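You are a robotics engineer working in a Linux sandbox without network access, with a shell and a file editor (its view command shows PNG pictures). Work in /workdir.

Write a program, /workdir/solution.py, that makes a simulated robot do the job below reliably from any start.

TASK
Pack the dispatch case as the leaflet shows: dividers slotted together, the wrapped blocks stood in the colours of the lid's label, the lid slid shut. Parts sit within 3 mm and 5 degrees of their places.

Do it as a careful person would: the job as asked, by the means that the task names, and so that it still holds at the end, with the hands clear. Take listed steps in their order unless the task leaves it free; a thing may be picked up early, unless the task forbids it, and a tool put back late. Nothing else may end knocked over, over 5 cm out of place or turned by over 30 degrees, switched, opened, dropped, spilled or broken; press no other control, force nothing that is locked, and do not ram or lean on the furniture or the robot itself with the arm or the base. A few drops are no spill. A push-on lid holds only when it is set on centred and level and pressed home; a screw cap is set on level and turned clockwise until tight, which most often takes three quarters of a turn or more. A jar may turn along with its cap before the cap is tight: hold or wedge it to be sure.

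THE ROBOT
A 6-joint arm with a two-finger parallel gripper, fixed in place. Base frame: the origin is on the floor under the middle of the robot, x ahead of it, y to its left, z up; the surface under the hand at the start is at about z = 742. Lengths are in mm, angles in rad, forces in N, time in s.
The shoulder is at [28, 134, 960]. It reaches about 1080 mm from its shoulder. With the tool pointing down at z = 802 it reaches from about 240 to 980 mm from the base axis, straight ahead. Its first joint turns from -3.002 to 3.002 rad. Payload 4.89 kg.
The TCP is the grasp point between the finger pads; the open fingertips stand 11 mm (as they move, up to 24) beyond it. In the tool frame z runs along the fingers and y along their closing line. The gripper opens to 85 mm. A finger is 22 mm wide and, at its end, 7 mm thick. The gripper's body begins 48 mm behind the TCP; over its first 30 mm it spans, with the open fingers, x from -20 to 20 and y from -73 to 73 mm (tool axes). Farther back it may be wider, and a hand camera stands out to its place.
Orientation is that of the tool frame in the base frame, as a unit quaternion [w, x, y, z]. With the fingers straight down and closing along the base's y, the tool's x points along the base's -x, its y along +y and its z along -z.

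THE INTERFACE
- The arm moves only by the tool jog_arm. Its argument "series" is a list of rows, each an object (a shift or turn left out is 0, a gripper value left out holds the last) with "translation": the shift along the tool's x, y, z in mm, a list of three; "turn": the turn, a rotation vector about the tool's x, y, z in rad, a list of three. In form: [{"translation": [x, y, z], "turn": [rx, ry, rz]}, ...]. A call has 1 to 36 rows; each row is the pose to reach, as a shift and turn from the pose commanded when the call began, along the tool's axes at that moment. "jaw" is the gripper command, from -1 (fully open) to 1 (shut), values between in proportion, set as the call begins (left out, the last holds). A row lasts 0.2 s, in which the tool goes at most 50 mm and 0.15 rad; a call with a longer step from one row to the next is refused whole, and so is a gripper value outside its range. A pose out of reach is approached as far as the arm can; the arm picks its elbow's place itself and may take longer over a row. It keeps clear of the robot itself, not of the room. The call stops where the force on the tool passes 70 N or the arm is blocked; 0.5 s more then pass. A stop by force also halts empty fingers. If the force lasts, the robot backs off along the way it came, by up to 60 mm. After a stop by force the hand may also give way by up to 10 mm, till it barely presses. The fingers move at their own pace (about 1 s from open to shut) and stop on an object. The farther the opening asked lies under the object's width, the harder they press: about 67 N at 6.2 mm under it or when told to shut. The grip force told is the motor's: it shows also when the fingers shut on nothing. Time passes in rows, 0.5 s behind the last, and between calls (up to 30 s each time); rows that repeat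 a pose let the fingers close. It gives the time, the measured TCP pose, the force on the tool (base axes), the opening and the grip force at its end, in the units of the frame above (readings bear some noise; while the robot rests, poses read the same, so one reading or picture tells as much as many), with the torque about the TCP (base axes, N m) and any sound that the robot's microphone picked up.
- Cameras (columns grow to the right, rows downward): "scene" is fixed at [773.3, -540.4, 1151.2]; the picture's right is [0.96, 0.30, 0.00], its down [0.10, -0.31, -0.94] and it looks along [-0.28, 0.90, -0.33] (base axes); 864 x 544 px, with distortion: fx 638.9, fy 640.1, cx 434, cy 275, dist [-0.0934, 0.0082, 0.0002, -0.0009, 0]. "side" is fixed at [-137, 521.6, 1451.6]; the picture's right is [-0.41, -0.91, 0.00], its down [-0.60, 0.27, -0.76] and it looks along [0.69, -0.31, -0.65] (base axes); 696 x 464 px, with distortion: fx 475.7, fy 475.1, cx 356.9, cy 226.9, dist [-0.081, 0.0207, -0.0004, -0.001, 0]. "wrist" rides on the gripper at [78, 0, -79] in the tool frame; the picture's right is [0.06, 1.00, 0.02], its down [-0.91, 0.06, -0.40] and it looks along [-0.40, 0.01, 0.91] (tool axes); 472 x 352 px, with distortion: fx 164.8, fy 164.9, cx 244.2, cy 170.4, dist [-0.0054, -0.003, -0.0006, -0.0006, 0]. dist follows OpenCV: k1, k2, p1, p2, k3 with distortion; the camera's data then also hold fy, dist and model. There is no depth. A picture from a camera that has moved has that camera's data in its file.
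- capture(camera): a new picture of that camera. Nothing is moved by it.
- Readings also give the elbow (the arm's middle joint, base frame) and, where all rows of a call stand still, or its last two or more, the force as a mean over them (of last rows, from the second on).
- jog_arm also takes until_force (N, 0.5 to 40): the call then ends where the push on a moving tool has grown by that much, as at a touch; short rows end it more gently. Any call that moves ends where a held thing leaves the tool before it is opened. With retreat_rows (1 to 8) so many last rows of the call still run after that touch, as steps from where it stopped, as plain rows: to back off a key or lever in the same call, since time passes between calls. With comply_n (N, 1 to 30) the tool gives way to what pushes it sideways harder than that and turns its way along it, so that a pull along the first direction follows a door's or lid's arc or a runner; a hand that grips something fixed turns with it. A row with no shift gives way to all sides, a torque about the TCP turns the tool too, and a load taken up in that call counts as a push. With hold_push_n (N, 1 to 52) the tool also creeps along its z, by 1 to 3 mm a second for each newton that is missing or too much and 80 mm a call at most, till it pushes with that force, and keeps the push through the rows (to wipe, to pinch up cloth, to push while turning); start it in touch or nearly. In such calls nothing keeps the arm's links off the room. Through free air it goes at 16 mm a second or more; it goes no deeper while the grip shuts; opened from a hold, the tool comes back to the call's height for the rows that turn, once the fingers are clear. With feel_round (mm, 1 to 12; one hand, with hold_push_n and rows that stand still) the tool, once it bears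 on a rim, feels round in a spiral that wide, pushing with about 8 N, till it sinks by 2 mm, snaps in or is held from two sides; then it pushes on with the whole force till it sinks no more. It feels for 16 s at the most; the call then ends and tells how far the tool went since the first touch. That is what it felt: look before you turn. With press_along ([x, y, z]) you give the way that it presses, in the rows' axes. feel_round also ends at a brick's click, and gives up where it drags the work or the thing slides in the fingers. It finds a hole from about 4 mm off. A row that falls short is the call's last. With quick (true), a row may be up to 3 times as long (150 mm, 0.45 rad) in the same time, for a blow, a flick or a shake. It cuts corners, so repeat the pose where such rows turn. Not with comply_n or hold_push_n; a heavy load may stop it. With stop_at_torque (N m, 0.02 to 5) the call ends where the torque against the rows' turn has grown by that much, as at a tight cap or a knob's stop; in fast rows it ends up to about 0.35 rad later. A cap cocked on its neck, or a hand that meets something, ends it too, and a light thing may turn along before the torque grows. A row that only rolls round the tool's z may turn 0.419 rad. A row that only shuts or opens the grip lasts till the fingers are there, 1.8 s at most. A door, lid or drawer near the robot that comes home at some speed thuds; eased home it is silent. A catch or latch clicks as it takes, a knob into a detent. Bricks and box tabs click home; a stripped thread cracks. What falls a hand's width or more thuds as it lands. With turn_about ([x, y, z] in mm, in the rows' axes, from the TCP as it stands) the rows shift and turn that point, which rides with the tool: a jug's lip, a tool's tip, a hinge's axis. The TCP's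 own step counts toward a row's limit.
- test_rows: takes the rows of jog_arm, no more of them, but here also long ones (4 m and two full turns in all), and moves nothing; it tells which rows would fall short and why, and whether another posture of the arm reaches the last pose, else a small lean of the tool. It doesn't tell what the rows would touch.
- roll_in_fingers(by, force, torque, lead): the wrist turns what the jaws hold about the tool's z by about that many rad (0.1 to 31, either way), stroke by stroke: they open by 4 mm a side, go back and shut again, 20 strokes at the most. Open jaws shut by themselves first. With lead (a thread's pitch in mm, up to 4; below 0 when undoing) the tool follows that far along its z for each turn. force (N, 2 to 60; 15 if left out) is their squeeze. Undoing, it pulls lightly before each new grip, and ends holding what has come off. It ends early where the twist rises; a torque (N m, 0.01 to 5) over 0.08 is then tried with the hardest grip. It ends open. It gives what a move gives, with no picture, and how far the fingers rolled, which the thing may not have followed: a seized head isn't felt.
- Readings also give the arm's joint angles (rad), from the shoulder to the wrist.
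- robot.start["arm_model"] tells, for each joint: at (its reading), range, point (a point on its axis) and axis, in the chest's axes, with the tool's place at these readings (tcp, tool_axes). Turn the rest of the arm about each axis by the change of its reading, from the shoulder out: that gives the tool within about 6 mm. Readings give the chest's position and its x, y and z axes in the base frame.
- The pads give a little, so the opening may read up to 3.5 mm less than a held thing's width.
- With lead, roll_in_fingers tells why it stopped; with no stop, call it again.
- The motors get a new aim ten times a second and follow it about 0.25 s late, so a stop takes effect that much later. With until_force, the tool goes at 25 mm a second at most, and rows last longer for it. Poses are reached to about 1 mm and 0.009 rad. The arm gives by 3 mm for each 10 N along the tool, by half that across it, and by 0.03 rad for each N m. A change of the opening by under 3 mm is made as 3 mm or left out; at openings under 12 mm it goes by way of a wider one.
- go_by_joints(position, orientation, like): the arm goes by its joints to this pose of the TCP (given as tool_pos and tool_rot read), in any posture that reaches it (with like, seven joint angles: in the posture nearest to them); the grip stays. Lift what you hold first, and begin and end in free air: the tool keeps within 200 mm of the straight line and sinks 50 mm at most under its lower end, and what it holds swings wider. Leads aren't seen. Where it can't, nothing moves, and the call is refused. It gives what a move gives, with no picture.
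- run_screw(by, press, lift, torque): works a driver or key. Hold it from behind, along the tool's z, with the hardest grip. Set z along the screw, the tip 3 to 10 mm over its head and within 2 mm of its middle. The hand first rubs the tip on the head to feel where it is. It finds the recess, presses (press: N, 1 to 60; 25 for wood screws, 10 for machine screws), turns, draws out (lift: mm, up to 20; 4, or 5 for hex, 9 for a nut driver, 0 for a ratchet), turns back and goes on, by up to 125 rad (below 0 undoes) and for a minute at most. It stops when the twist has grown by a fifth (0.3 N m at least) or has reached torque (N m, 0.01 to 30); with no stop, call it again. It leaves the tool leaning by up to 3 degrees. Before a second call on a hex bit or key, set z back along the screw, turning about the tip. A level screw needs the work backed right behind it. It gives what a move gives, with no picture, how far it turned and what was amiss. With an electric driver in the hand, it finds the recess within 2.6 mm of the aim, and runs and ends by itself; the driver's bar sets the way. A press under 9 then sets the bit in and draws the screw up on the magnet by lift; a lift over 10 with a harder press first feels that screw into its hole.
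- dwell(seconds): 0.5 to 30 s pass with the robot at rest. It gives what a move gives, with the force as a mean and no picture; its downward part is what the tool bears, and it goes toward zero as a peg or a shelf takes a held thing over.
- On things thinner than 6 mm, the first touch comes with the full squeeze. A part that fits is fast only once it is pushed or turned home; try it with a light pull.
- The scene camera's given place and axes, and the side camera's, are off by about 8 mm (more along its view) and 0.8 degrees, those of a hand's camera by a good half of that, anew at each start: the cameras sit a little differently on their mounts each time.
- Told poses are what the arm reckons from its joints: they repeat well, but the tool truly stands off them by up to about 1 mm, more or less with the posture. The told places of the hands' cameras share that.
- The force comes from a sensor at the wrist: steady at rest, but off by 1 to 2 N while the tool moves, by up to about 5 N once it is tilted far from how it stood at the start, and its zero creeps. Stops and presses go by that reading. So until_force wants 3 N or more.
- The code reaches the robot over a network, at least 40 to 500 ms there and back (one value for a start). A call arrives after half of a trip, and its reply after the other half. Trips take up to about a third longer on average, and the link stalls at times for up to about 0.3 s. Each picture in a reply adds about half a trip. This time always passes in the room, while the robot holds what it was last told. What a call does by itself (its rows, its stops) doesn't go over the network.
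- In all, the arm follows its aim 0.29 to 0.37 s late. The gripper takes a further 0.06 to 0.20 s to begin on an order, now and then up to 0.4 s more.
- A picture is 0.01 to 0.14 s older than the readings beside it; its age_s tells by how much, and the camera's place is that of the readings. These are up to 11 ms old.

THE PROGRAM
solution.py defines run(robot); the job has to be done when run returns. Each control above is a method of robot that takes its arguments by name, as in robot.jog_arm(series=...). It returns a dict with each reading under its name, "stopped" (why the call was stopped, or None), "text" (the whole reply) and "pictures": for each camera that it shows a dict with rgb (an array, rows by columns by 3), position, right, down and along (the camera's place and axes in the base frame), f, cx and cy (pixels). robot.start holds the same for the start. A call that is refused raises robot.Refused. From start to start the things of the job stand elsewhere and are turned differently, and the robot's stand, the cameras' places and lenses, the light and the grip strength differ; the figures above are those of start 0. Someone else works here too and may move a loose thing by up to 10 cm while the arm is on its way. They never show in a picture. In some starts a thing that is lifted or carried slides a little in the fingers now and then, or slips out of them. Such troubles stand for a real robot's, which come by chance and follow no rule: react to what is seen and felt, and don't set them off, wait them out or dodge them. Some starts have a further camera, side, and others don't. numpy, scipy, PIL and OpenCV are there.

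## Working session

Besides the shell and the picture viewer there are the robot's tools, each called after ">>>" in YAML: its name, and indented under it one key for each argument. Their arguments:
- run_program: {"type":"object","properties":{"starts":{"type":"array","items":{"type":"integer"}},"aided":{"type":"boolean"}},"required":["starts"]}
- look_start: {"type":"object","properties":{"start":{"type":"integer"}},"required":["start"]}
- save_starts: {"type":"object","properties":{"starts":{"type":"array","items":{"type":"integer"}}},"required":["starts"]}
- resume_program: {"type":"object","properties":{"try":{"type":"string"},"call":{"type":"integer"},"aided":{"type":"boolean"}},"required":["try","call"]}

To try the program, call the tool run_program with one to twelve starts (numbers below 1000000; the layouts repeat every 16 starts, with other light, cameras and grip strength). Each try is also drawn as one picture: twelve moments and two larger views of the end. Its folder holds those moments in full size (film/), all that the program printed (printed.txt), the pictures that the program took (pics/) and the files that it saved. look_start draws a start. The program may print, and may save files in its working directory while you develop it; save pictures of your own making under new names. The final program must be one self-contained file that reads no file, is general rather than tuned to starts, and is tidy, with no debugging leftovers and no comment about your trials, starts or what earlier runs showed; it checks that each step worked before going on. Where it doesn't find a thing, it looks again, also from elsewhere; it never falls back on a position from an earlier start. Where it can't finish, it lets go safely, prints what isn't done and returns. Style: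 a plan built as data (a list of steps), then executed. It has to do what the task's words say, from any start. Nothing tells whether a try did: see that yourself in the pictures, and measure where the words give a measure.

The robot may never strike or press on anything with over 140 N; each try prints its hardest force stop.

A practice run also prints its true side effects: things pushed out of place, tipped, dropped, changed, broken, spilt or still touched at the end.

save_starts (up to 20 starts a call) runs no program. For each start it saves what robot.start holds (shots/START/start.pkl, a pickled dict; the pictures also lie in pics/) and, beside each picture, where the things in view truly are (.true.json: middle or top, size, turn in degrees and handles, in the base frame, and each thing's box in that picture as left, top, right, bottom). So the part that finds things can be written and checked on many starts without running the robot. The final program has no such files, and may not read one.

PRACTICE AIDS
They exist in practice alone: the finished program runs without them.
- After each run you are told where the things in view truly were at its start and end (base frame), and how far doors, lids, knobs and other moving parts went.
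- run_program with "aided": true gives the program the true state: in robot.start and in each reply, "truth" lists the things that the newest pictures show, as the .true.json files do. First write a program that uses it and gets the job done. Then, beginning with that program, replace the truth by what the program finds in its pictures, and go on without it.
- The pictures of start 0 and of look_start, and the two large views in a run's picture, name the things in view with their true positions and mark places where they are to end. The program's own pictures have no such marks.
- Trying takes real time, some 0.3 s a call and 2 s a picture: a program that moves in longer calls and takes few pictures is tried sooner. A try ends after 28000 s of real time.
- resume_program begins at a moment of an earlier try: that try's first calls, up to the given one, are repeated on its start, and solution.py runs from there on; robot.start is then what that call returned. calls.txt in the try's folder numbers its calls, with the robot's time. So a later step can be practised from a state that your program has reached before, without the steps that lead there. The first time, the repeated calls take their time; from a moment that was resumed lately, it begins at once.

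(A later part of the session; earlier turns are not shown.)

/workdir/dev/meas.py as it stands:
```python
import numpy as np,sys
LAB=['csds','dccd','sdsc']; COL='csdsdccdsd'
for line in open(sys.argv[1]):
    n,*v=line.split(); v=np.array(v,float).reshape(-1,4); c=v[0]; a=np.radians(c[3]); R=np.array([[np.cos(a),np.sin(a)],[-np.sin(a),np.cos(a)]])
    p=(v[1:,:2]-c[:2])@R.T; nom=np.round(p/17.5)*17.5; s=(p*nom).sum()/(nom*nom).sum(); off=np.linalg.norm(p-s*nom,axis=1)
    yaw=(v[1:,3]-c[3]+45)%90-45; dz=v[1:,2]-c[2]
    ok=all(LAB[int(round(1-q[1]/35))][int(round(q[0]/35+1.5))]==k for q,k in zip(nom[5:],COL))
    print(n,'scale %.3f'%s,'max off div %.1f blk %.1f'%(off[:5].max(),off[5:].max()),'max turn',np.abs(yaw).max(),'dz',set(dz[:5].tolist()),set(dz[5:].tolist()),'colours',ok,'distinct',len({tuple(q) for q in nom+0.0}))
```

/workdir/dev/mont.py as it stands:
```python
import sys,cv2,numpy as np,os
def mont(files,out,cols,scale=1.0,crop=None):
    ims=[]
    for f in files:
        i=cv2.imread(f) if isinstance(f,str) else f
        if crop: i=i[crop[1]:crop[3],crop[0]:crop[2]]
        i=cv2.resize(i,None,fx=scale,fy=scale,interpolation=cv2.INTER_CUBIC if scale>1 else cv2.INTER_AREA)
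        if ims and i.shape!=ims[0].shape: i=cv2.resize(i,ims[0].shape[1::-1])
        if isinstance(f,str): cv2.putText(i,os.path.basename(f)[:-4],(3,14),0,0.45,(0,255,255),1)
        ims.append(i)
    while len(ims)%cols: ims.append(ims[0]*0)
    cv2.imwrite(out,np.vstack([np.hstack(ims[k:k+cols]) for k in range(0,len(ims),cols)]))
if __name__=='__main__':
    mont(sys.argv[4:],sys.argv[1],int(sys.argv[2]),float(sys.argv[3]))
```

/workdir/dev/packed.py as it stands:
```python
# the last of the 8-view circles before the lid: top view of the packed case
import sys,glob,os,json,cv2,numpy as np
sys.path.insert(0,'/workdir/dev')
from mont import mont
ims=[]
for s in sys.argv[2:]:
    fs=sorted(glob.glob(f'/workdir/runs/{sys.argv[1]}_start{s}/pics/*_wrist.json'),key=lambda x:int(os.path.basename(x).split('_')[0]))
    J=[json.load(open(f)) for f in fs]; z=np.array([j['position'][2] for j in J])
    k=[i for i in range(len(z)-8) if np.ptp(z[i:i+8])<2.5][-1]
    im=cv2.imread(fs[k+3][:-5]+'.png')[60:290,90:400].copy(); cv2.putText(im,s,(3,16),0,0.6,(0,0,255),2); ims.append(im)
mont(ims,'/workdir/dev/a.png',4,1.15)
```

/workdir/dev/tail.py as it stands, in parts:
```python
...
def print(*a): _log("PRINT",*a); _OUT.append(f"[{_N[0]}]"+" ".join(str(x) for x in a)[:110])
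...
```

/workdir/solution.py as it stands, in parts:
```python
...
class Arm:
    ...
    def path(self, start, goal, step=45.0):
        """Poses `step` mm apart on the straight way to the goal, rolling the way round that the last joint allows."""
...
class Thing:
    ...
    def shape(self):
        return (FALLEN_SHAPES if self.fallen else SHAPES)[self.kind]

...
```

View /workdir/dev/a.png

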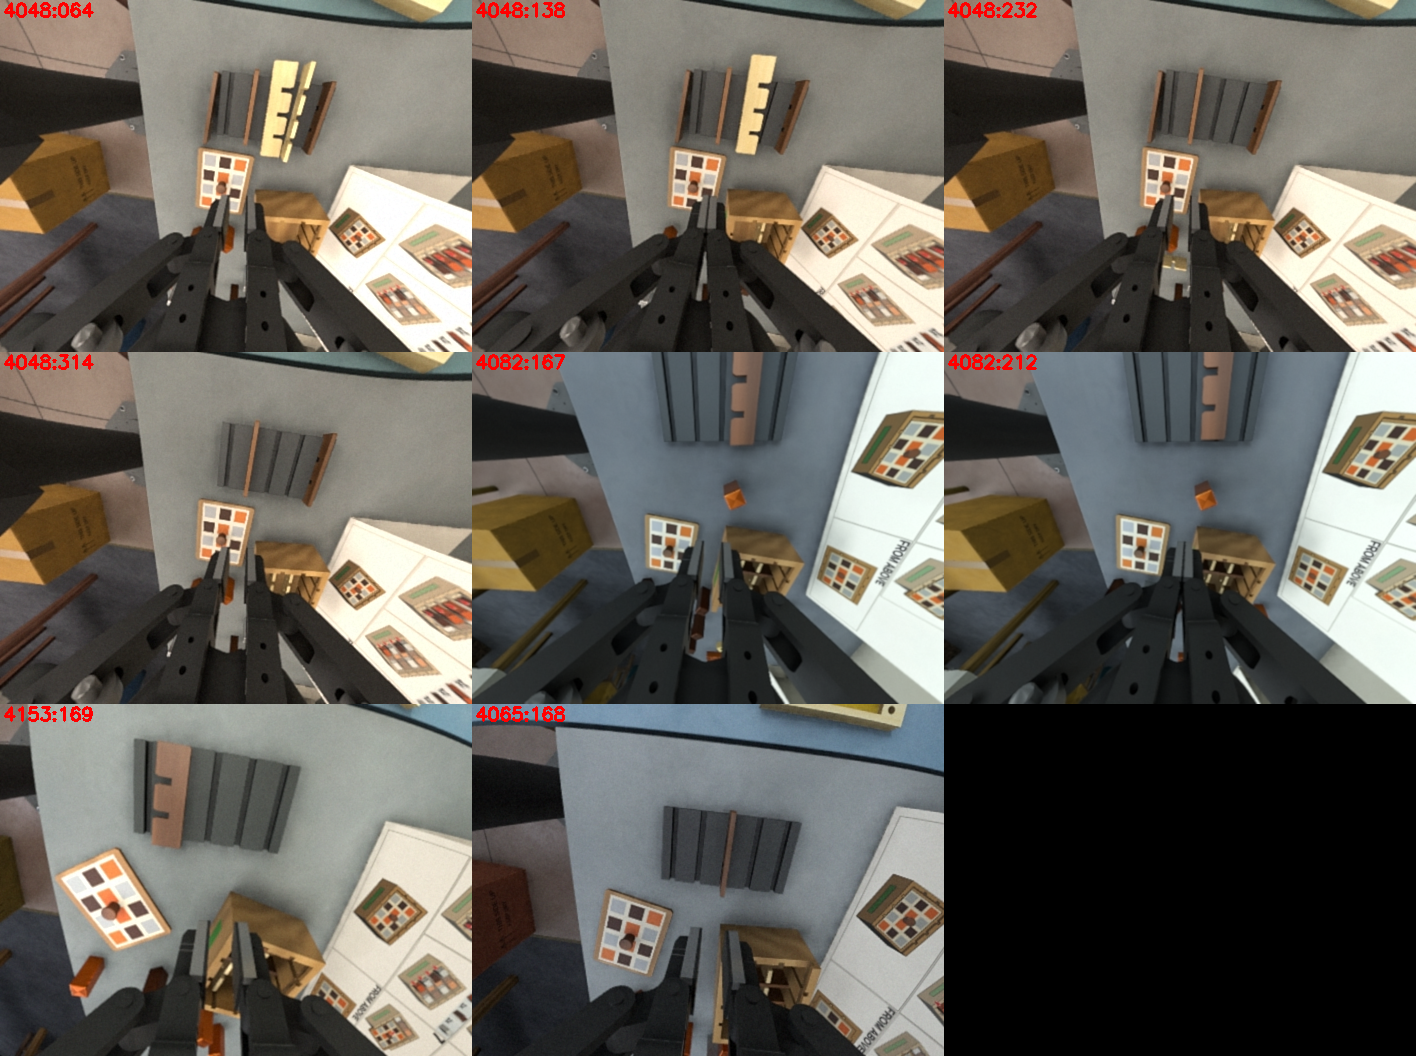

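>>> run_program:
  starts: [6012,6029,6046,6063,6070,6083,6108,6125,6142,6159]

```text
start 6012: the program ran to its end; ended at 1207 s after 700 calls; force stops 0; side effects: none; picture: runs/050_start6012/film.png
truly, at the start (base frame, mm): dispatch case middle [552.0, 420.0, 773.0], turned -31.0 degrees; long divider middle [356.0, 533.0, 753.0], turned -39.0 degrees; long divider middle [378.0, 559.0, 753.0], turned -39.0 degrees; short divider middle [291.0, 453.0, 753.0], turned -39.0 degrees; short divider middle [312.0, 480.0, 753.0], turned -39.0 degrees; short divider middle [334.0, 506.0, 753.0], turned -39.0 degrees; copper wrapped block middle [746.0, 178.0, 762.0], turned 143.0 degrees; silver wrapped block middle [651.0, 145.0, 762.0], turned -100.0 degrees; dark wrapped block middle [597.0, 69.0, 762.0], turned 39.0 degrees; silver wrapped block middle [570.0, 174.0, 762.0], turned 21.0 degrees; dark wrapped block middle [522.0, 258.0, 762.0], turned -7.0 degrees; copper wrapped block middle [706.0, 350.0, 762.0], turned 171.0 degrees; copper wrapped block middle [481.0, 202.0, 762.0], turned 168.0 degrees; dark wrapped block middle [823.0, 352.0, 762.0], turned -84.0 degrees; silver wrapped block middle [668.0, 80.0, 762.0], turned 62.0 degrees; dark wrapped block middle [472.0, 341.0, 762.0], turned 138.0 degrees
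truly, at the end (base frame, mm): dispatch case middle [549.0, 422.0, 773.0], turned -31.0 degrees; long divider middle [558.0, 437.0, 757.0], turned -31.0 degrees; long divider middle [540.0, 407.0, 757.0], turned -31.0 degrees; short divider middle [579.0, 405.0, 757.0], turned 59.0 degrees; short divider middle [520.0, 440.0, 757.0], turned 59.0 degrees; short divider middle [549.0, 422.0, 757.0], turned 59.0 degrees; copper wrapped block middle [535.0, 432.0, 770.0], turned -121.0 degrees; silver wrapped block middle [612.0, 426.0, 770.0], turned -31.0 degrees; dark wrapped block middle [517.0, 402.0, 770.0], turned 59.0 degrees; silver wrapped block middle [487.0, 420.0, 770.0], turned 59.0 degrees; dark wrapped block middle [593.0, 397.0, 770.0], turned -31.0 degrees; copper wrapped block middle [522.0, 478.0, 770.0], turned -121.0 degrees; copper wrapped block middle [576.0, 366.0, 770.0], turned 149.0 degrees; dark wrapped block middle [582.0, 443.0, 770.0], turned -31.0 degrees; silver wrapped block middle [546.0, 384.0, 770.0], turned 149.0 degrees; dark wrapped block middle [506.0, 449.0, 770.0], turned 58.0 degrees
The case is packed and shut.

start 6029: the program ran to its end; ended at 1381 s after 832 calls; force stops 0; side effects: none; picture: runs/050_start6029/film.png
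truly, at the start (base frame, mm): dispatch case middle [229.0, 773.0, 776.0], turned -1.0 degrees; long divider middle [0.0, 638.0, 756.0], turned 2.0 degrees; long divider middle [-1.0, 672.0, 756.0], turned 2.0 degrees; short divider middle [-2.0, 707.0, 756.0], turned 2.0 degrees; short divider middle [-4.0, 775.0, 756.0], turned 2.0 degrees; short divider middle [-3.0, 741.0, 756.0], turned 2.0 degrees; copper wrapped block middle [441.0, 746.0, 764.0], turned 128.0 degrees; silver wrapped block middle [419.0, 797.0, 764.0], turned 151.0 degrees; dark wrapped block middle [500.0, 584.0, 764.0], turned -64.0 degrees; silver wrapped block middle [376.0, 723.0, 764.0], turned 14.0 degrees; dark wrapped block middle [466.0, 667.0, 764.0], turned 35.0 degrees; copper wrapped block middle [429.0, 842.0, 764.0], turned 133.0 degrees; copper wrapped block middle [608.0, 606.0, 764.0], turned 89.0 degrees; dark wrapped block middle [519.0, 856.0, 764.0], turned 53.0 degrees; silver wrapped block middle [338.0, 616.0, 764.0], turned 77.0 degrees; dark wrapped block middle [523.0, 679.0, 764.0], turned -20.0 degrees
truly, at the end (base frame, mm): dispatch case middle [228.0, 772.0, 776.0], turned -1.0 degrees; long divider middle [227.0, 755.0, 760.0], turned -1.0 degrees; long divider middle [228.0, 789.0, 760.0], turned -1.0 degrees; short divider middle [262.0, 772.0, 760.0], turned 89.0 degrees; short divider middle [228.0, 771.0, 760.0], turned 89.0 degrees; short divider middle [193.0, 772.0, 760.0], turned 89.0 degrees; copper wrapped block middle [210.0, 773.0, 772.0], turned 179.0 degrees; silver wrapped block middle [244.0, 737.0, 772.0], turned 179.0 degrees; dark wrapped block middle [281.0, 770.0, 772.0], turned 0.0 degrees; silver wrapped block middle [176.0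, 738.0, 772.0], turned 89.0 degrees; dark wrapped block middle [245.0, 806.0, 772.0], turned 89.0 degrees; copper wrapped block middle [245.0, 772.0, 772.0], turned 179.0 degrees; copper wrapped block middle [176.0, 807.0, 772.0], turned 179.0 degrees; dark wrapped block middle [210.0, 738.0, 772.0], turned 89.0 degrees; silver wrapped block middle [212.0, 806.0, 772.0], turned 89.0 degrees; dark wrapped block middle [176.0, 773.0, 772.0], turned -89.0 degrees
The case is packed and shut.

start 6046: the program ran to its end; ended at 1099 s after 685 calls; force stops 0; side effects: none; picture: runs/050_start6046/film.png
truly, at the start (base frame, mm): dispatch case middle [615.0, 318.0, 791.0], turned 103.0 degrees; long divider middle [366.0, 441.0, 771.0], turned 131.0 degrees; long divider middle [473.0, 535.0, 771.0], turned -49.0 degrees; short divider middle [420.0, 488.0, 771.0], turned 131.0 degrees; short divider middle [393.0, 464.0, 771.0], turned -49.0 degrees; short divider middle [447.0, 511.0, 771.0], turned -49.0 degrees; copper wrapped block middle [652.0, 103.0, 780.0], turned 159.0 degrees; silver wrapped block middle [593.0, 72.0, 780.0], turned -102.0 degrees; dark wrapped block middle [665.0, -9.0, 780.0], turned -117.0 degrees; silver wrapped block middle [607.0, -23.0, 780.0], turned -10.0 degrees; dark wrapped block middle [764.0, 295.0, 780.0], turned -152.0 degrees; copper wrapped block middle [671.0, 184.0, 780.0], turned -73.0 degrees; copper wrapped block middle [875.0, 308.0, 780.0], turned -122.0 degrees; dark wrapped block middle [813.0, 26.0, 780.0], turned 114.0 degrees; silver wrapped block middle [755.0, 13.0, 780.0], turned 179.0 degrees; dark wrapped block middle [694.0, 68.0, 780.0], turned -174.0 degrees
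truly, at the end (base frame, mm): dispatch case middle [615.0, 317.0, 791.0], turned 104.0 degrees; long divider middle [598.0, 313.0, 775.0], turned -76.0 degrees; long divider middle [632.0, 322.0, 775.0], turned 104.0 degrees; short divider middle [614.0, 318.0, 775.0], turned -166.0 degrees; short divider middle [624.0, 283.0, 775.0], turned 14.0 degrees; short divider middle [607.0, 352.0, 775.0], turned 14.0 degrees; copper wrapped block middle [611.0, 335.0, 788.0], turned -166.0 degrees; silver wrapped block middle [663.0, 275.0, 788.0], turned -167.0 degrees; dark wrapped block middle [654.0, 309.0, 788.0], turned 14.0 degrees; silver wrapped block middle [646.0, 345.0, 788.0], turned 104.0 degrees; dark wrapped block middle [577.0, 326.0, 788.0], turned -166.0 degrees; copper wrapped block middle [620.0, 300.0, 788.0], turned -76.0 degrees; copper wrapped block middle [637.0, 379.0, 788.0], turned -76.0 degrees; dark wrapped block middle [602.0, 369.0, 788.0], turned -76.0 degrees; silver wrapped block middle [585.0, 292.0, 788.0], turned -166.0 degrees; dark wrapped block middle [628.0, 264.0, 788.0], turned 104.0 degrees
The case is packed and shut.

start 6063: the program ran to its end; ended at 1623 s after 781 calls; force stops 0; side effects: none; picture: runs/050_start6063/film.png
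truly, at the start (base frame, mm): dispatch case middle [170.0, 781.0, 779.0], turned 16.0 degrees; long divider middle [-14.0, 763.0, 759.0], turned -1.0 degrees; long divider middle [-14.0, 797.0, 759.0], turned -1.0 degrees; short divider middle [-15.0, 662.0, 759.0], turned -1.0 degrees; short divider middle [-15.0, 696.0, 759.0], turned -1.0 degrees; short divider middle [-1.0, 729.0, 759.0], turned -2.0 degrees; copper wrapped block middle [331.0, 780.0, 768.0], turned -78.0 degrees; silver wrapped block middle [346.0, 733.0, 768.0], turned -131.0 degrees; dark wrapped block middle [512.0, 835.0, 768.0], turned 84.0 degrees; silver wrapped block middle [578.0, 771.0, 768.0], turned -178.0 degrees; dark wrapped block middle [520.0, 610.0, 768.0], turned -27.0 degrees; copper wrapped block middle [362.0, 676.0, 768.0], turned 12.0 degrees; copper wrapped block middle [432.0, 687.0, 768.0], turned 75.0 degrees; dark wrapped block middle [386.0, 803.0, 768.0], turned -133.0 degrees; silver wrapped block middle [578.0, 677.0, 768.0], turned -136.0 degrees; dark wrapped block middle [279.0, 681.0, 768.0], turned -53.0 degrees
truly, at the end (base frame, mm): dispatch case middle [168.0, 778.0, 779.0], turned 14.0 degrees; long divider middle [172.0, 762.0, 763.0], turned 14.0 degrees; long divider middle [164.0, 794.0, 763.0], turned 14.0 degrees; short divider middle [201.0, 786.0, 763.0], turned 105.0 degrees; short divider middle [135.0, 769.0, 763.0], turned 104.0 degrees; short divider middle [168.0, 778.0, 763.0], turned 104.0 degrees; copper wrapped block middle [184.0, 781.0, 775.0], turned -76.0 degrees; silver wrapped block middle [126.0, 732.0, 775.0], turned -76.0 degrees; dark wrapped block middle [160.0, 740.0, 775.0], turned 104.0 degrees; silver wrapped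 block middle [192.0, 750.0, 775.0], turned -166.0 degrees; dark wrapped block middle [217.0, 789.0, 775.0], turned 14.0 degrees; copper wrapped block middle [152.0, 773.0, 775.0], turned 104.0 degrees; copper wrapped block middle [111.0, 798.0, 775.0], turned 104.0 degrees; dark wrapped block middle [176.0, 814.0, 775.0], turned -76.0 degrees; silver wrapped block middle [145.0, 805.0, 775.0], turned -76.0 degrees; dark wrapped block middle [120.0, 765.0, 775.0], turned -76.0 degrees
slot in short divider 2: the divider doesn't go in
The case is packed and shut.

start 6070: the program ran to its end; ended at 1358 s after 827 calls; force stops 0; side effects: none; picture: runs/050_start6070/film.png
truly, at the start (base frame, mm): dispatch case middle [277.0, 640.0, 787.0], turned 101.0 degrees; long divider middle [0.0, 510.0, 767.0], turned 1.0 degrees; long divider middle [-1.0, 578.0, 767.0], turned -179.0 degrees; short divider middle [-2.0, 612.0, 767.0], turned 1.0 degrees; short divider middle [-1.0, 544.0, 767.0], turned 1.0 degrees; short divider middle [-2.0, 646.0, 767.0], turned -179.0 degrees; copper wrapped block middle [501.0, 424.0, 775.0], turned 103.0 degrees; silver wrapped block middle [156.0, 555.0, 775.0], turned 23.0 degrees; dark wrapped block middle [576.0, 600.0, 775.0], turned 39.0 degrees; silver wrapped block middle [549.0, 723.0, 775.0], turned -103.0 degrees; dark wrapped block middle [425.0, 399.0, 775.0], turned -25.0 degrees; copper wrapped block middle [353.0, 526.0, 775.0], turned 116.0 degrees; copper wrapped block middle [437.0, 485.0, 775.0], turned 142.0 degrees; dark wrapped block middle [512.0, 490.0, 775.0], turned -128.0 degrees; silver wrapped block middle [84.0, 608.0, 775.0], turned 138.0 degrees; dark wrapped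 block middle [455.0, 573.0, 775.0], turned 159.0 degrees
truly, at the end (base frame, mm): dispatch case middle [275.0, 584.0, 787.0], turned 129.0 degrees; long divider middle [262.0, 574.0, 771.0], turned 129.0 degrees; long divider middle [288.0, 595.0, 771.0], turned -51.0 degrees; short divider middle [254.0, 611.0, 771.0], turned 39.0 degrees; short divider middle [296.0, 558.0, 771.0], turned 39.0 degrees; short divider middle [275.0, 584.0, 771.0], turned -141.0 degrees; copper wrapped block middle [263.0, 598.0, 783.0], turned 129.0 degrees; silver wrapped block middle [215.0, 604.0, 783.0], turned 39.0 degrees; dark wrapped block middle [242.0, 625.0, 783.0], turned 129.0 degrees; silver wrapped block middle [291.0, 620.0, 783.0], turned -141.0 degrees; dark wrapped block middle [312.0, 593.0, 783.0], turned -51.0 degrees; copper wrapped block middle [282.0, 523.0, 783.0], turned -141.0 degrees; copper wrapped block middle [285.0, 571.0, 783.0], turned -141.0 degrees; dark wrapped block middle [307.0, 544.0, 783.0], turned -51.0 degrees; silver wrapped block middle [334.0, 566.0, 783.0], turned -141.0 degrees; dark wrapped block middle [238.0, 577.0, 783.0], turned 129.0 degrees
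find the parts and read the label: the case is not where it was
stand block 2 of row 3: the block doesn't go in
The case is packed and shut.

start 6083: the program ran to its end; ended at 1261 s after 781 calls; force stops 0; side effects: none; picture: runs/050_start6083/film.png
truly, at the start (base frame, mm): dispatch case middle [339.0, 756.0, 788.0], turned 22.0 degrees; long divider middle [135.0, 749.0, 767.0], turned -4.0 degrees; long divider middle [128.0, 642.0, 767.0], turned -4.0 degrees; short divider middle [137.0, 785.0, 767.0], turned -4.0 degrees; short divider middle [123.0, 679.0, 767.0], turned -4.0 degrees; short divider middle [133.0, 713.0, 767.0], turned -4.0 degrees; copper wrapped block middle [722.0, 542.0, 776.0], turned 81.0 degrees; silver wrapped block middle [481.0, 841.0, 776.0], turned -128.0 degrees; dark wrapped block middle [461.0, 544.0, 776.0], turned 86.0 degrees; silver wrapped block middle [521.0, 611.0, 776.0], turned 176.0 degrees; dark wrapped block middle [645.0, 631.0, 776.0], turned -26.0 degrees; copper wrapped block middle [597.0, 663.0, 776.0], turned 153.0 degrees; copper wrapped block middle [603.0, 517.0, 776.0], turned -172.0 degrees; dark wrapped block middle [741.0, 744.0, 776.0], turned 139.0 degrees; silver wrapped block middle [594.0, 593.0, 776.0], turned 53.0 degrees; dark wrapped block middle [579.0, 754.0, 776.0], turned -160.0 degrees
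truly, at the end (base frame, mm): dispatch case middle [340.0, 756.0, 788.0], turned 22.0 degrees; long divider middle [346.0, 740.0, 771.0], turned 22.0 degrees; long divider middle [333.0, 773.0, 771.0], turned 22.0 degrees; short divider middle [340.0, 755.0, 771.0], turned 112.0 degrees; short divider middle [373.0, 769.0, 771.0], turned 111.0 degrees; short divider middle [306.0, 742.0, 771.0], turned 112.0 degrees; copper wrapped block middle [323.0, 749.0, 784.0], turned 112.0 degrees; silver wrapped block middle [369.0, 730.0, 784.0], turned -69.0 degrees; dark wrapped block middle [289.0, 736.0, 784.0], turned 113.0 degrees; silver wrapped block middle [378.0, 809.0, 784.0], turned -158.0 degrees; dark wrapped block middle [344.0, 796.0, 784.0], turned 22.0 degrees; copper wrapped block middle [276.0, 770.0, 784.0], turned 112.0 degrees; copper wrapped block middle [356.0, 762.0, 784.0], turned 111.0 degrees; dark wrapped block middle [337.0, 715.0, 784.0], turned -159.0 degrees; silver wrapped block middle [311.0, 782.0, 784.0], turned 112.0 degrees; dark wrapped block middle [390.0, 776.0, 784.0], turned -159.0 degrees
The case is packed and shut.

start 6108: the program ran to its end; ended at 1475 s after 684 calls; force stops 0; side effects: none; picture: runs/050_start6108/film.png
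truly, at the start (base frame, mm): dispatch case middle [552.0, 420.0, 773.0], turned -31.0 degrees; long divider middle [356.0, 533.0, 753.0], turned -39.0 degrees; long divider middle [377.0, 559.0, 753.0], turned -39.0 degrees; short divider middle [290.0, 453.0, 753.0], turned -39.0 degrees; short divider middle [312.0, 480.0, 753.0], turned -39.0 degrees; short divider middle [334.0, 506.0, 753.0], turned -39.0 degrees; copper wrapped block middle [746.0, 178.0, 762.0], turned 143.0 degrees; silver wrapped block middle [651.0, 145.0, 762.0], turned -100.0 degrees; dark wrapped block middle [597.0, 69.0, 762.0], turned 39.0 degrees; silver wrapped block middle [570.0, 175.0, 762.0], turned 21.0 degrees; dark wrapped block middle [522.0, 258.0, 762.0], turned -7.0 degrees; copper wrapped block middle [706.0, 350.0, 762.0], turned 171.0 degrees; copper wrapped block middle [481.0, 202.0, 762.0], turned 168.0 degrees; dark wrapped block middle [823.0, 352.0, 762.0], turned -84.0 degrees; silver wrapped block middle [668.0, 80.0, 762.0], turned 62.0 degrees; dark wrapped block middle [471.0, 341.0, 762.0], turned 138.0 degrees
truly, at the end (base frame, mm): dispatch case middle [551.0, 420.0, 773.0], turned -30.0 degrees; long divider middle [560.0, 435.0, 757.0], turned -30.0 degrees; long divider middle [543.0, 405.0, 757.0], turned -30.0 degrees; short divider middle [580.0, 402.0, 757.0], turned 60.0 degrees; short divider middle [522.0, 437.0, 757.0], turned 60.0 degrees; short divider middle [551.0, 420.0, 757.0], turned 60.0 degrees; copper wrapped block middle [537.0, 429.0, 770.0], turned -120.0 degrees; silver wrapped block middle [490.0, 417.0, 770.0], turned -30.0 degrees; dark wrapped block middle [519.0, 399.0, 770.0], turned 60.0 degrees; silver wrapped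 block middle [553.0, 458.0, 770.0], turned 59.0 degrees; dark wrapped block middle [596.0, 394.0, 770.0], turned -30.0 degrees; copper wrapped block middle [524.0, 476.0, 770.0], turned -120.0 degrees; copper wrapped block middle [578.0, 366.0, 770.0], turned 150.0 degrees; dark wrapped block middle [583.0, 442.0, 770.0], turned -30.0 degrees; silver wrapped block middle [549.0, 382.0, 770.0], turned 150.0 degrees; dark wrapped block middle [507.0, 445.0, 770.0], turned 60.0 degrees
The case is packed and shut.

start 6125: the program ran to its end; ended at 1351 s after 754 calls; force stops 0; side effects: none; picture: runs/050_start6125/film.png
truly, at the start (base frame, mm): dispatch case middle [229.0, 773.0, 776.0], turned -1.0 degrees; long divider middle [0.0, 638.0, 756.0], turned 2.0 degrees; long divider middle [-1.0, 672.0, 756.0], turned 2.0 degrees; short divider middle [-2.0, 707.0, 756.0], turned 2.0 degrees; short divider middle [-4.0, 775.0, 756.0], turned 2.0 degrees; short divider middle [-3.0, 741.0, 756.0], turned 2.0 degrees; copper wrapped block middle [441.0, 746.0, 764.0], turned 128.0 degrees; silver wrapped block middle [419.0, 797.0, 764.0], turned 151.0 degrees; dark wrapped block middle [500.0, 584.0, 764.0], turned -64.0 degrees; silver wrapped block middle [376.0, 723.0, 764.0], turned 14.0 degrees; dark wrapped block middle [466.0, 667.0, 764.0], turned 35.0 degrees; copper wrapped block middle [429.0, 842.0, 764.0], turned 133.0 degrees; copper wrapped block middle [608.0, 606.0, 764.0], turned 89.0 degrees; dark wrapped block middle [519.0, 856.0, 764.0], turned 53.0 degrees; silver wrapped block middle [338.0, 616.0, 764.0], turned 77.0 degrees; dark wrapped block middle [523.0, 679.0, 764.0], turned -20.0 degrees
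truly, at the end (base frame, mm): dispatch case middle [226.0, 772.0, 776.0], turned 0.0 degrees; long divider middle [225.0, 789.0, 760.0], turned 0.0 degrees; long divider middle [226.0, 755.0, 760.0], turned 0.0 degrees; short divider middle [260.0, 773.0, 760.0], turned 90.0 degrees; short divider middle [226.0, 773.0, 760.0], turned 90.0 degrees; short divider middle [191.0, 772.0, 760.0], turned 90.0 degrees; copper wrapped block middle [174.0, 807.0, 772.0], turned 180.0 degrees; silver wrapped block middle [277.0, 807.0, 772.0], turned 180.0 degrees; dark wrapped block middle [277.0, 772.0, 772.0], turned 0.0 degrees; silver wrapped block middle [242.0, 738.0, 772.0], turned 90.0 degrees; dark wrapped block middle [242.0, 808.0, 772.0], turned 89.0 degrees; copper wrapped block middle [242.0, 773.0, 772.0], turned 180.0 degrees; copper wrapped block middle [209.0, 772.0, 772.0], turned -180.0 degrees; dark wrapped block middle [208.0, 738.0, 772.0], turned 90.0 degrees; silver wrapped block middle [208.0, 807.0, 772.0], turned 90.0 degrees; dark wrapped block middle [173.0, 773.0, 772.0], turned -90.0 degrees
The case is packed and shut.

start 6142: the program ran to its end; ended at 1215 s after 645 calls; force stops 0; side effects: none; picture: runs/050_start6142/film.png
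truly, at the start (base frame, mm): dispatch case middle [615.0, 318.0, 791.0], turned 103.0 degrees; long divider middle [366.0, 441.0, 771.0], turned 131.0 degrees; long divider middle [474.0, 535.0, 771.0], turned -49.0 degrees; short divider middle [420.0, 488.0, 771.0], turned 131.0 degrees; short divider middle [393.0, 464.0, 771.0], turned -49.0 degrees; short divider middle [447.0, 511.0, 771.0], turned -49.0 degrees; copper wrapped block middle [652.0, 103.0, 780.0], turned 159.0 degrees; silver wrapped block middle [593.0, 71.0, 780.0], turned -102.0 degrees; dark wrapped block middle [665.0, -9.0, 780.0], turned -117.0 degrees; silver wrapped block middle [607.0, -23.0, 780.0], turned -10.0 degrees; dark wrapped block middle [764.0, 295.0, 780.0], turned -152.0 degrees; copper wrapped block middle [671.0, 184.0, 780.0], turned -73.0 degrees; copper wrapped block middle [875.0, 308.0, 780.0], turned -122.0 degrees; dark wrapped block middle [813.0, 26.0, 780.0], turned 114.0 degrees; silver wrapped block middle [755.0, 13.0, 780.0], turned 179.0 degrees; dark wrapped block middle [694.0, 68.0, 780.0], turned -174.0 degrees
truly, at the end (base frame, mm): dispatch case middle [615.0, 315.0, 791.0], turned 103.0 degrees; long divider middle [598.0, 311.0, 775.0], turned -77.0 degrees; long divider middle [632.0, 319.0, 775.0], turned 103.0 degrees; short divider middle [615.0, 316.0, 775.0], turned -167.0 degrees; short divider middle [623.0, 280.0, 775.0], turned 13.0 degrees; short divider middle [607.0, 350.0, 775.0], turned 13.0 degrees; copper wrapped block middle [619.0, 298.0, 787.0], turned -167.0 degrees; silver wrapped block middle [663.0, 271.0, 787.0], turned -76.0 degrees; dark wrapped block middle [654.0, 306.0, 787.0], turned 13.0 degrees; silver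 wrapped block middle [645.0, 341.0, 787.0], turned 13.0 degrees; dark wrapped block middle [576.0, 324.0, 787.0], turned -167.0 degrees; copper wrapped block middle [611.0, 332.0, 787.0], turned -77.0 degrees; copper wrapped block middle [638.0, 377.0, 787.0], turned -76.0 degrees; dark wrapped block middle [603.0, 367.0, 787.0], turned -77.0 degrees; silver wrapped block middle [584.0, 289.0, 787.0], turned -167.0 degrees; dark wrapped block middle [627.0, 262.0, 787.0], turned 103.0 degrees
The case is packed and shut.

start 6159: the program ran to its end; ended at 1375 s after 746 calls; force stops 0; side effects: none; picture: runs/050_start6159/film.png
truly, at the start (base frame, mm): dispatch case middle [170.0, 782.0, 779.0], turned 16.0 degrees; long divider middle [-14.0, 763.0, 759.0], turned -1.0 degrees; long divider middle [-14.0, 797.0, 759.0], turned -1.0 degrees; short divider middle [-16.0, 662.0, 759.0], turned -1.0 degrees; short divider middle [-15.0, 696.0, 759.0], turned -1.0 degrees; short divider middle [-1.0, 729.0, 759.0], turned -1.0 degrees; copper wrapped block middle [331.0, 780.0, 768.0], turned -78.0 degrees; silver wrapped block middle [345.0, 733.0, 768.0], turned -131.0 degrees; dark wrapped block middle [512.0, 835.0, 768.0], turned 84.0 degrees; silver wrapped block middle [578.0, 771.0, 768.0], turned -178.0 degrees; dark wrapped block middle [519.0, 610.0, 768.0], turned -27.0 degrees; copper wrapped block middle [362.0, 676.0, 768.0], turned 12.0 degrees; copper wrapped block middle [432.0, 687.0, 768.0], turned 75.0 degrees; dark wrapped block middle [386.0, 803.0, 768.0], turned -133.0 degrees; silver wrapped block middle [577.0, 677.0, 768.0], turned -136.0 degrees; dark wrapped block middle [278.0, 681.0, 768.0], turned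 -53.0 degrees
truly, at the end (base frame, mm): dispatch case middle [167.0, 781.0, 779.0], turned 16.0 degrees; long divider middle [171.0, 765.0, 763.0], turned 16.0 degrees; long divider middle [163.0, 797.0, 763.0], turned 16.0 degrees; short divider middle [167.0, 781.0, 763.0], turned 105.0 degrees; short divider middle [134.0, 771.0, 763.0], turned 105.0 degrees; short divider middle [199.0, 790.0, 763.0], turned 106.0 degrees; copper wrapped block middle [184.0, 785.0, 775.0], turned -74.0 degrees; silver wrapped block middle [142.0, 808.0, 775.0], turned -74.0 degrees; dark wrapped block middle [160.0, 744.0, 775.0], turned 106.0 degrees; silver wrapped block middle [192.0, 753.0, 775.0], turned -165.0 degrees; dark wrapped block middle [216.0, 794.0, 775.0], turned 16.0 degrees; copper wrapped block middle [151.0, 776.0, 775.0], turned 105.0 degrees; copper wrapped block middle [109.0, 801.0, 775.0], turned 105.0 degrees; dark wrapped block middle [175.0, 817.0, 775.0], turned -74.0 degrees; silver wrapped block middle [207.0, 827.0, 775.0], turned -75.0 degrees; dark wrapped block middle [119.0, 767.0, 775.0], turned -74.0 degrees
The case is packed and shut.
```

```bash
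cd /workdir && cat > dev/m050.txt <<'EOF'
6012 549 422 773 -31 558 437 757 -31 540 407 757 -31 579 405 757 59 520 440 757 59 549 422 757 59 535 432 770 -121 612 426 770 -31 517 402 770 59 487 420 770 59 593 397 770 -31 522 478 770 -121 576 366 770 149 582 443 770 -31 546 384 770 149 506 449 770 58
6029 228 772 776 -1 227 755 760 -1 228 789 760 -1 262 772 760 89 228 771 760 89 193 772 760 89 210 773 772 179 244 737 772 179 281 770 772 0 176 738 772 89 245 806 772 89 245 772 772 179 176 807 772 179 210 738 772 89 212 806 772 89 176 773 772 -89
6046 615 317 791 104 598 313 775 -76 632 322 775 104 614 318 775 -166 624 283 775 14 607 352 775 14 611 335 788 -166 663 275 788 -167 654 309 788 14 646 345 788 104 577 326 788 -166 620 300 788 -76 637 379 788 -76 602 369 788 -76 585 292 788 -166 628 264 788 104
6063 168 778 779 14 172 762 763 14 164 794 763 14 201 786 763 105 135 769 763 104 168 778 763 104 184 781 775 -76 126 732 775 -76 160 740 775 104 192 750 775 -166 217 789 775 14 152 773 775 104 111 798 775 104 176 814 775 -76 145 805 775 -76 120 765 775 -76
6070 275 584 787 129 262 574 771 129 288 595 771 -51 254 611 771 39 296 558 771 39 275 584 771 -141 263 598 783 129 215 604 783 39 242 625 783 129 291 620 783 -141 312 593 783 -51 282 523 783 -141 285 571 783 -141 307 544 783 -51 334 566 783 -141 238 577 783 129
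6083 340 756 788 22 346 740 771 22 333 773 771 22 340 755 771 112 373 769 771 111 306 742 771 112 323 749 784 112 369 730 784 -69 289 736 784 113 378 809 784 -158 344 796 784 22 276 770 784 112 356 762 784 111 337 715 784 -159 311 782 784 112 390 776 784 -159
6108 551 420 773 -30 560 435 757 -30 543 405 757 -30 580 402 757 60 522 437 757 60 551 420 757 60 537 429 770 -120 490 417 770 -30 519 399 770 60 553 458 770 59 596 394 770 -30 524 476 770 -120 578 366 770 150 583 442 770 -30 549 382 770 150 507 445 770 60
6125 226 772 776 0 225 789 760 0 226 755 760 0 260 773 760 90 226 773 760 90 191 772 760 90 174 807 772 180 277 807 772 180 277 772 772 0 242 738 772 90 242 808 772 89 242 773 772 180 209 772 772 -180 208 738 772 90 208 807 772 90 173 773 772 -90
6142 615 315 791 103 598 311 775 -77 632 319 775 103 615 316 775 -167 623 280 775 13 607 350 775 13 619 298 787 -167 663 271 787 -76 654 306 787 13 645 341 787 13 576 324 787 -167 611 332 787 -77 638 377 787 -76 603 367 787 -77 584 289 787 -167 627 262 787 103
6159 167 781 779 16 171 765 763 16 163 797 763 16 167 781 763 105 134 771 763 105 199 790 763 106 184 785 775 -74 142 808 775 -74 160 744 775 106 192 753 775 -165 216 794 775 16 151 776 775 105 109 801 775 105 175 817 775 -74 207 827 775 -75 119 767 775 -74
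EOF
python3 dev/meas.py dev/m050.txt
S="6012 6029 6046 6063 6070 6083 6108 6125 6142 6159"
python3 dev/packed.py 050 $S && python3 - $S <<'EOF'
import sys,cv2,numpy as np
sys.path.insert(0,'dev')
from mont import mont
top=cv2.imread('dev/a.png'); ims=[]
for s in sys.argv[1:]:
    im=cv2.imread(f'runs/050_start{s}/film.png')[600:1000,692:1228].copy(); cv2.putText(im,s,(5,25),0,1,(0,0,255),2); ims.append(im)
mont(ims,'dev/b.png',4); b=cv2.imread('dev/b.png'); k=top.shape[1]/b.shape[1]
cv2.imwrite('dev/a.png',np.vstack([top,cv2.resize(b,(top.shape[1],int(b.shape[0]*k)),interpolation=cv2.INTER_AREA)]))
EOF
cmp solution.py runs/050_start6012/solution.py && cmp solution.py runs/049_start4006/solution.py && echo same; grep -n -i -E "truth|pickle|open\(|imwrite|imread|debug|trial|TODO|run 0|start [0-9]" solution.py; grep -c "print(" solution.py
```

```text
6012 scale 0.982 max off div 0.9 blk 1.6 max turn 1.0 dz {-16.0} {-3.0} colours True distinct 15
6029 scale 0.987 max off div 1.0 blk 1.6 max turn 2.0 dz {-16.0} {-4.0} colours True distinct 15
6046 scale 1.024 max off div 1.4 blk 2.0 max turn 1.0 dz {-16.0} {-3.0} colours True distinct 15
6063 scale 0.959 max off div 1.0 blk 2.1 max turn 1.0 dz {-16.0} {-4.0} colours True distinct 15
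6070 scale 0.982 max off div 1.0 blk 1.8 max turn 0.0 dz {-16.0} {-4.0} colours True distinct 15
6083 scale 1.029 max off div 1.0 blk 1.5 max turn 1.0 dz {-17.0} {-4.0} colours True distinct 15
6108 scale 0.973 max off div 1.1 blk 1.1 max turn 1.0 dz {-16.0} {-3.0} colours True distinct 15
6125 scale 0.986 max off div 1.1 blk 1.9 max turn 1.0 dz {-16.0} {-4.0} colours True distinct 15
6142 scale 1.029 max off div 1.0 blk 1.3 max turn 1.0 dz {-16.0} {-4.0} colours True distinct 15
6159 scale 0.961 max off div 1.0 blk 1.6 max turn 1.0 dz {-16.0} {-4.0} colours True distinct 15
same
4
```

View /workdir/dev/a.png

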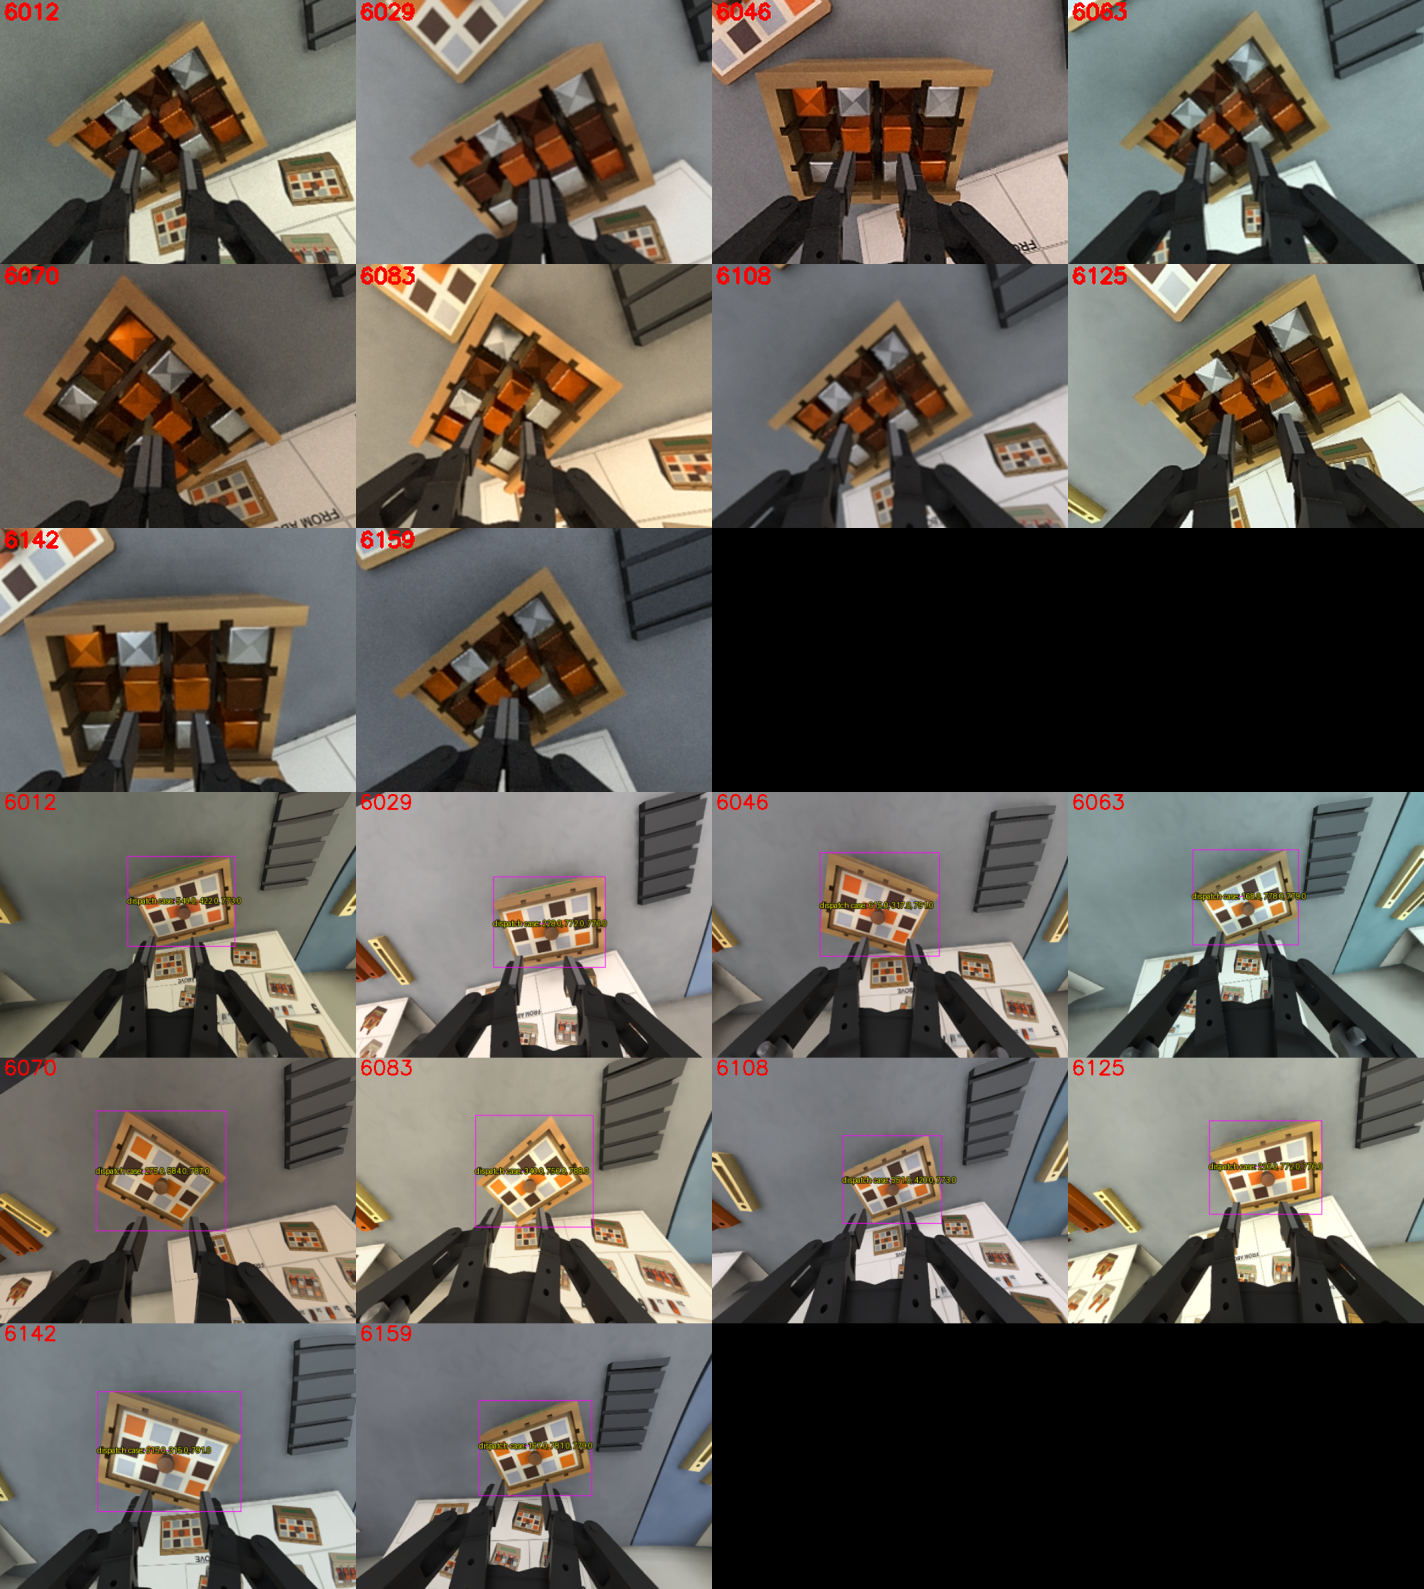

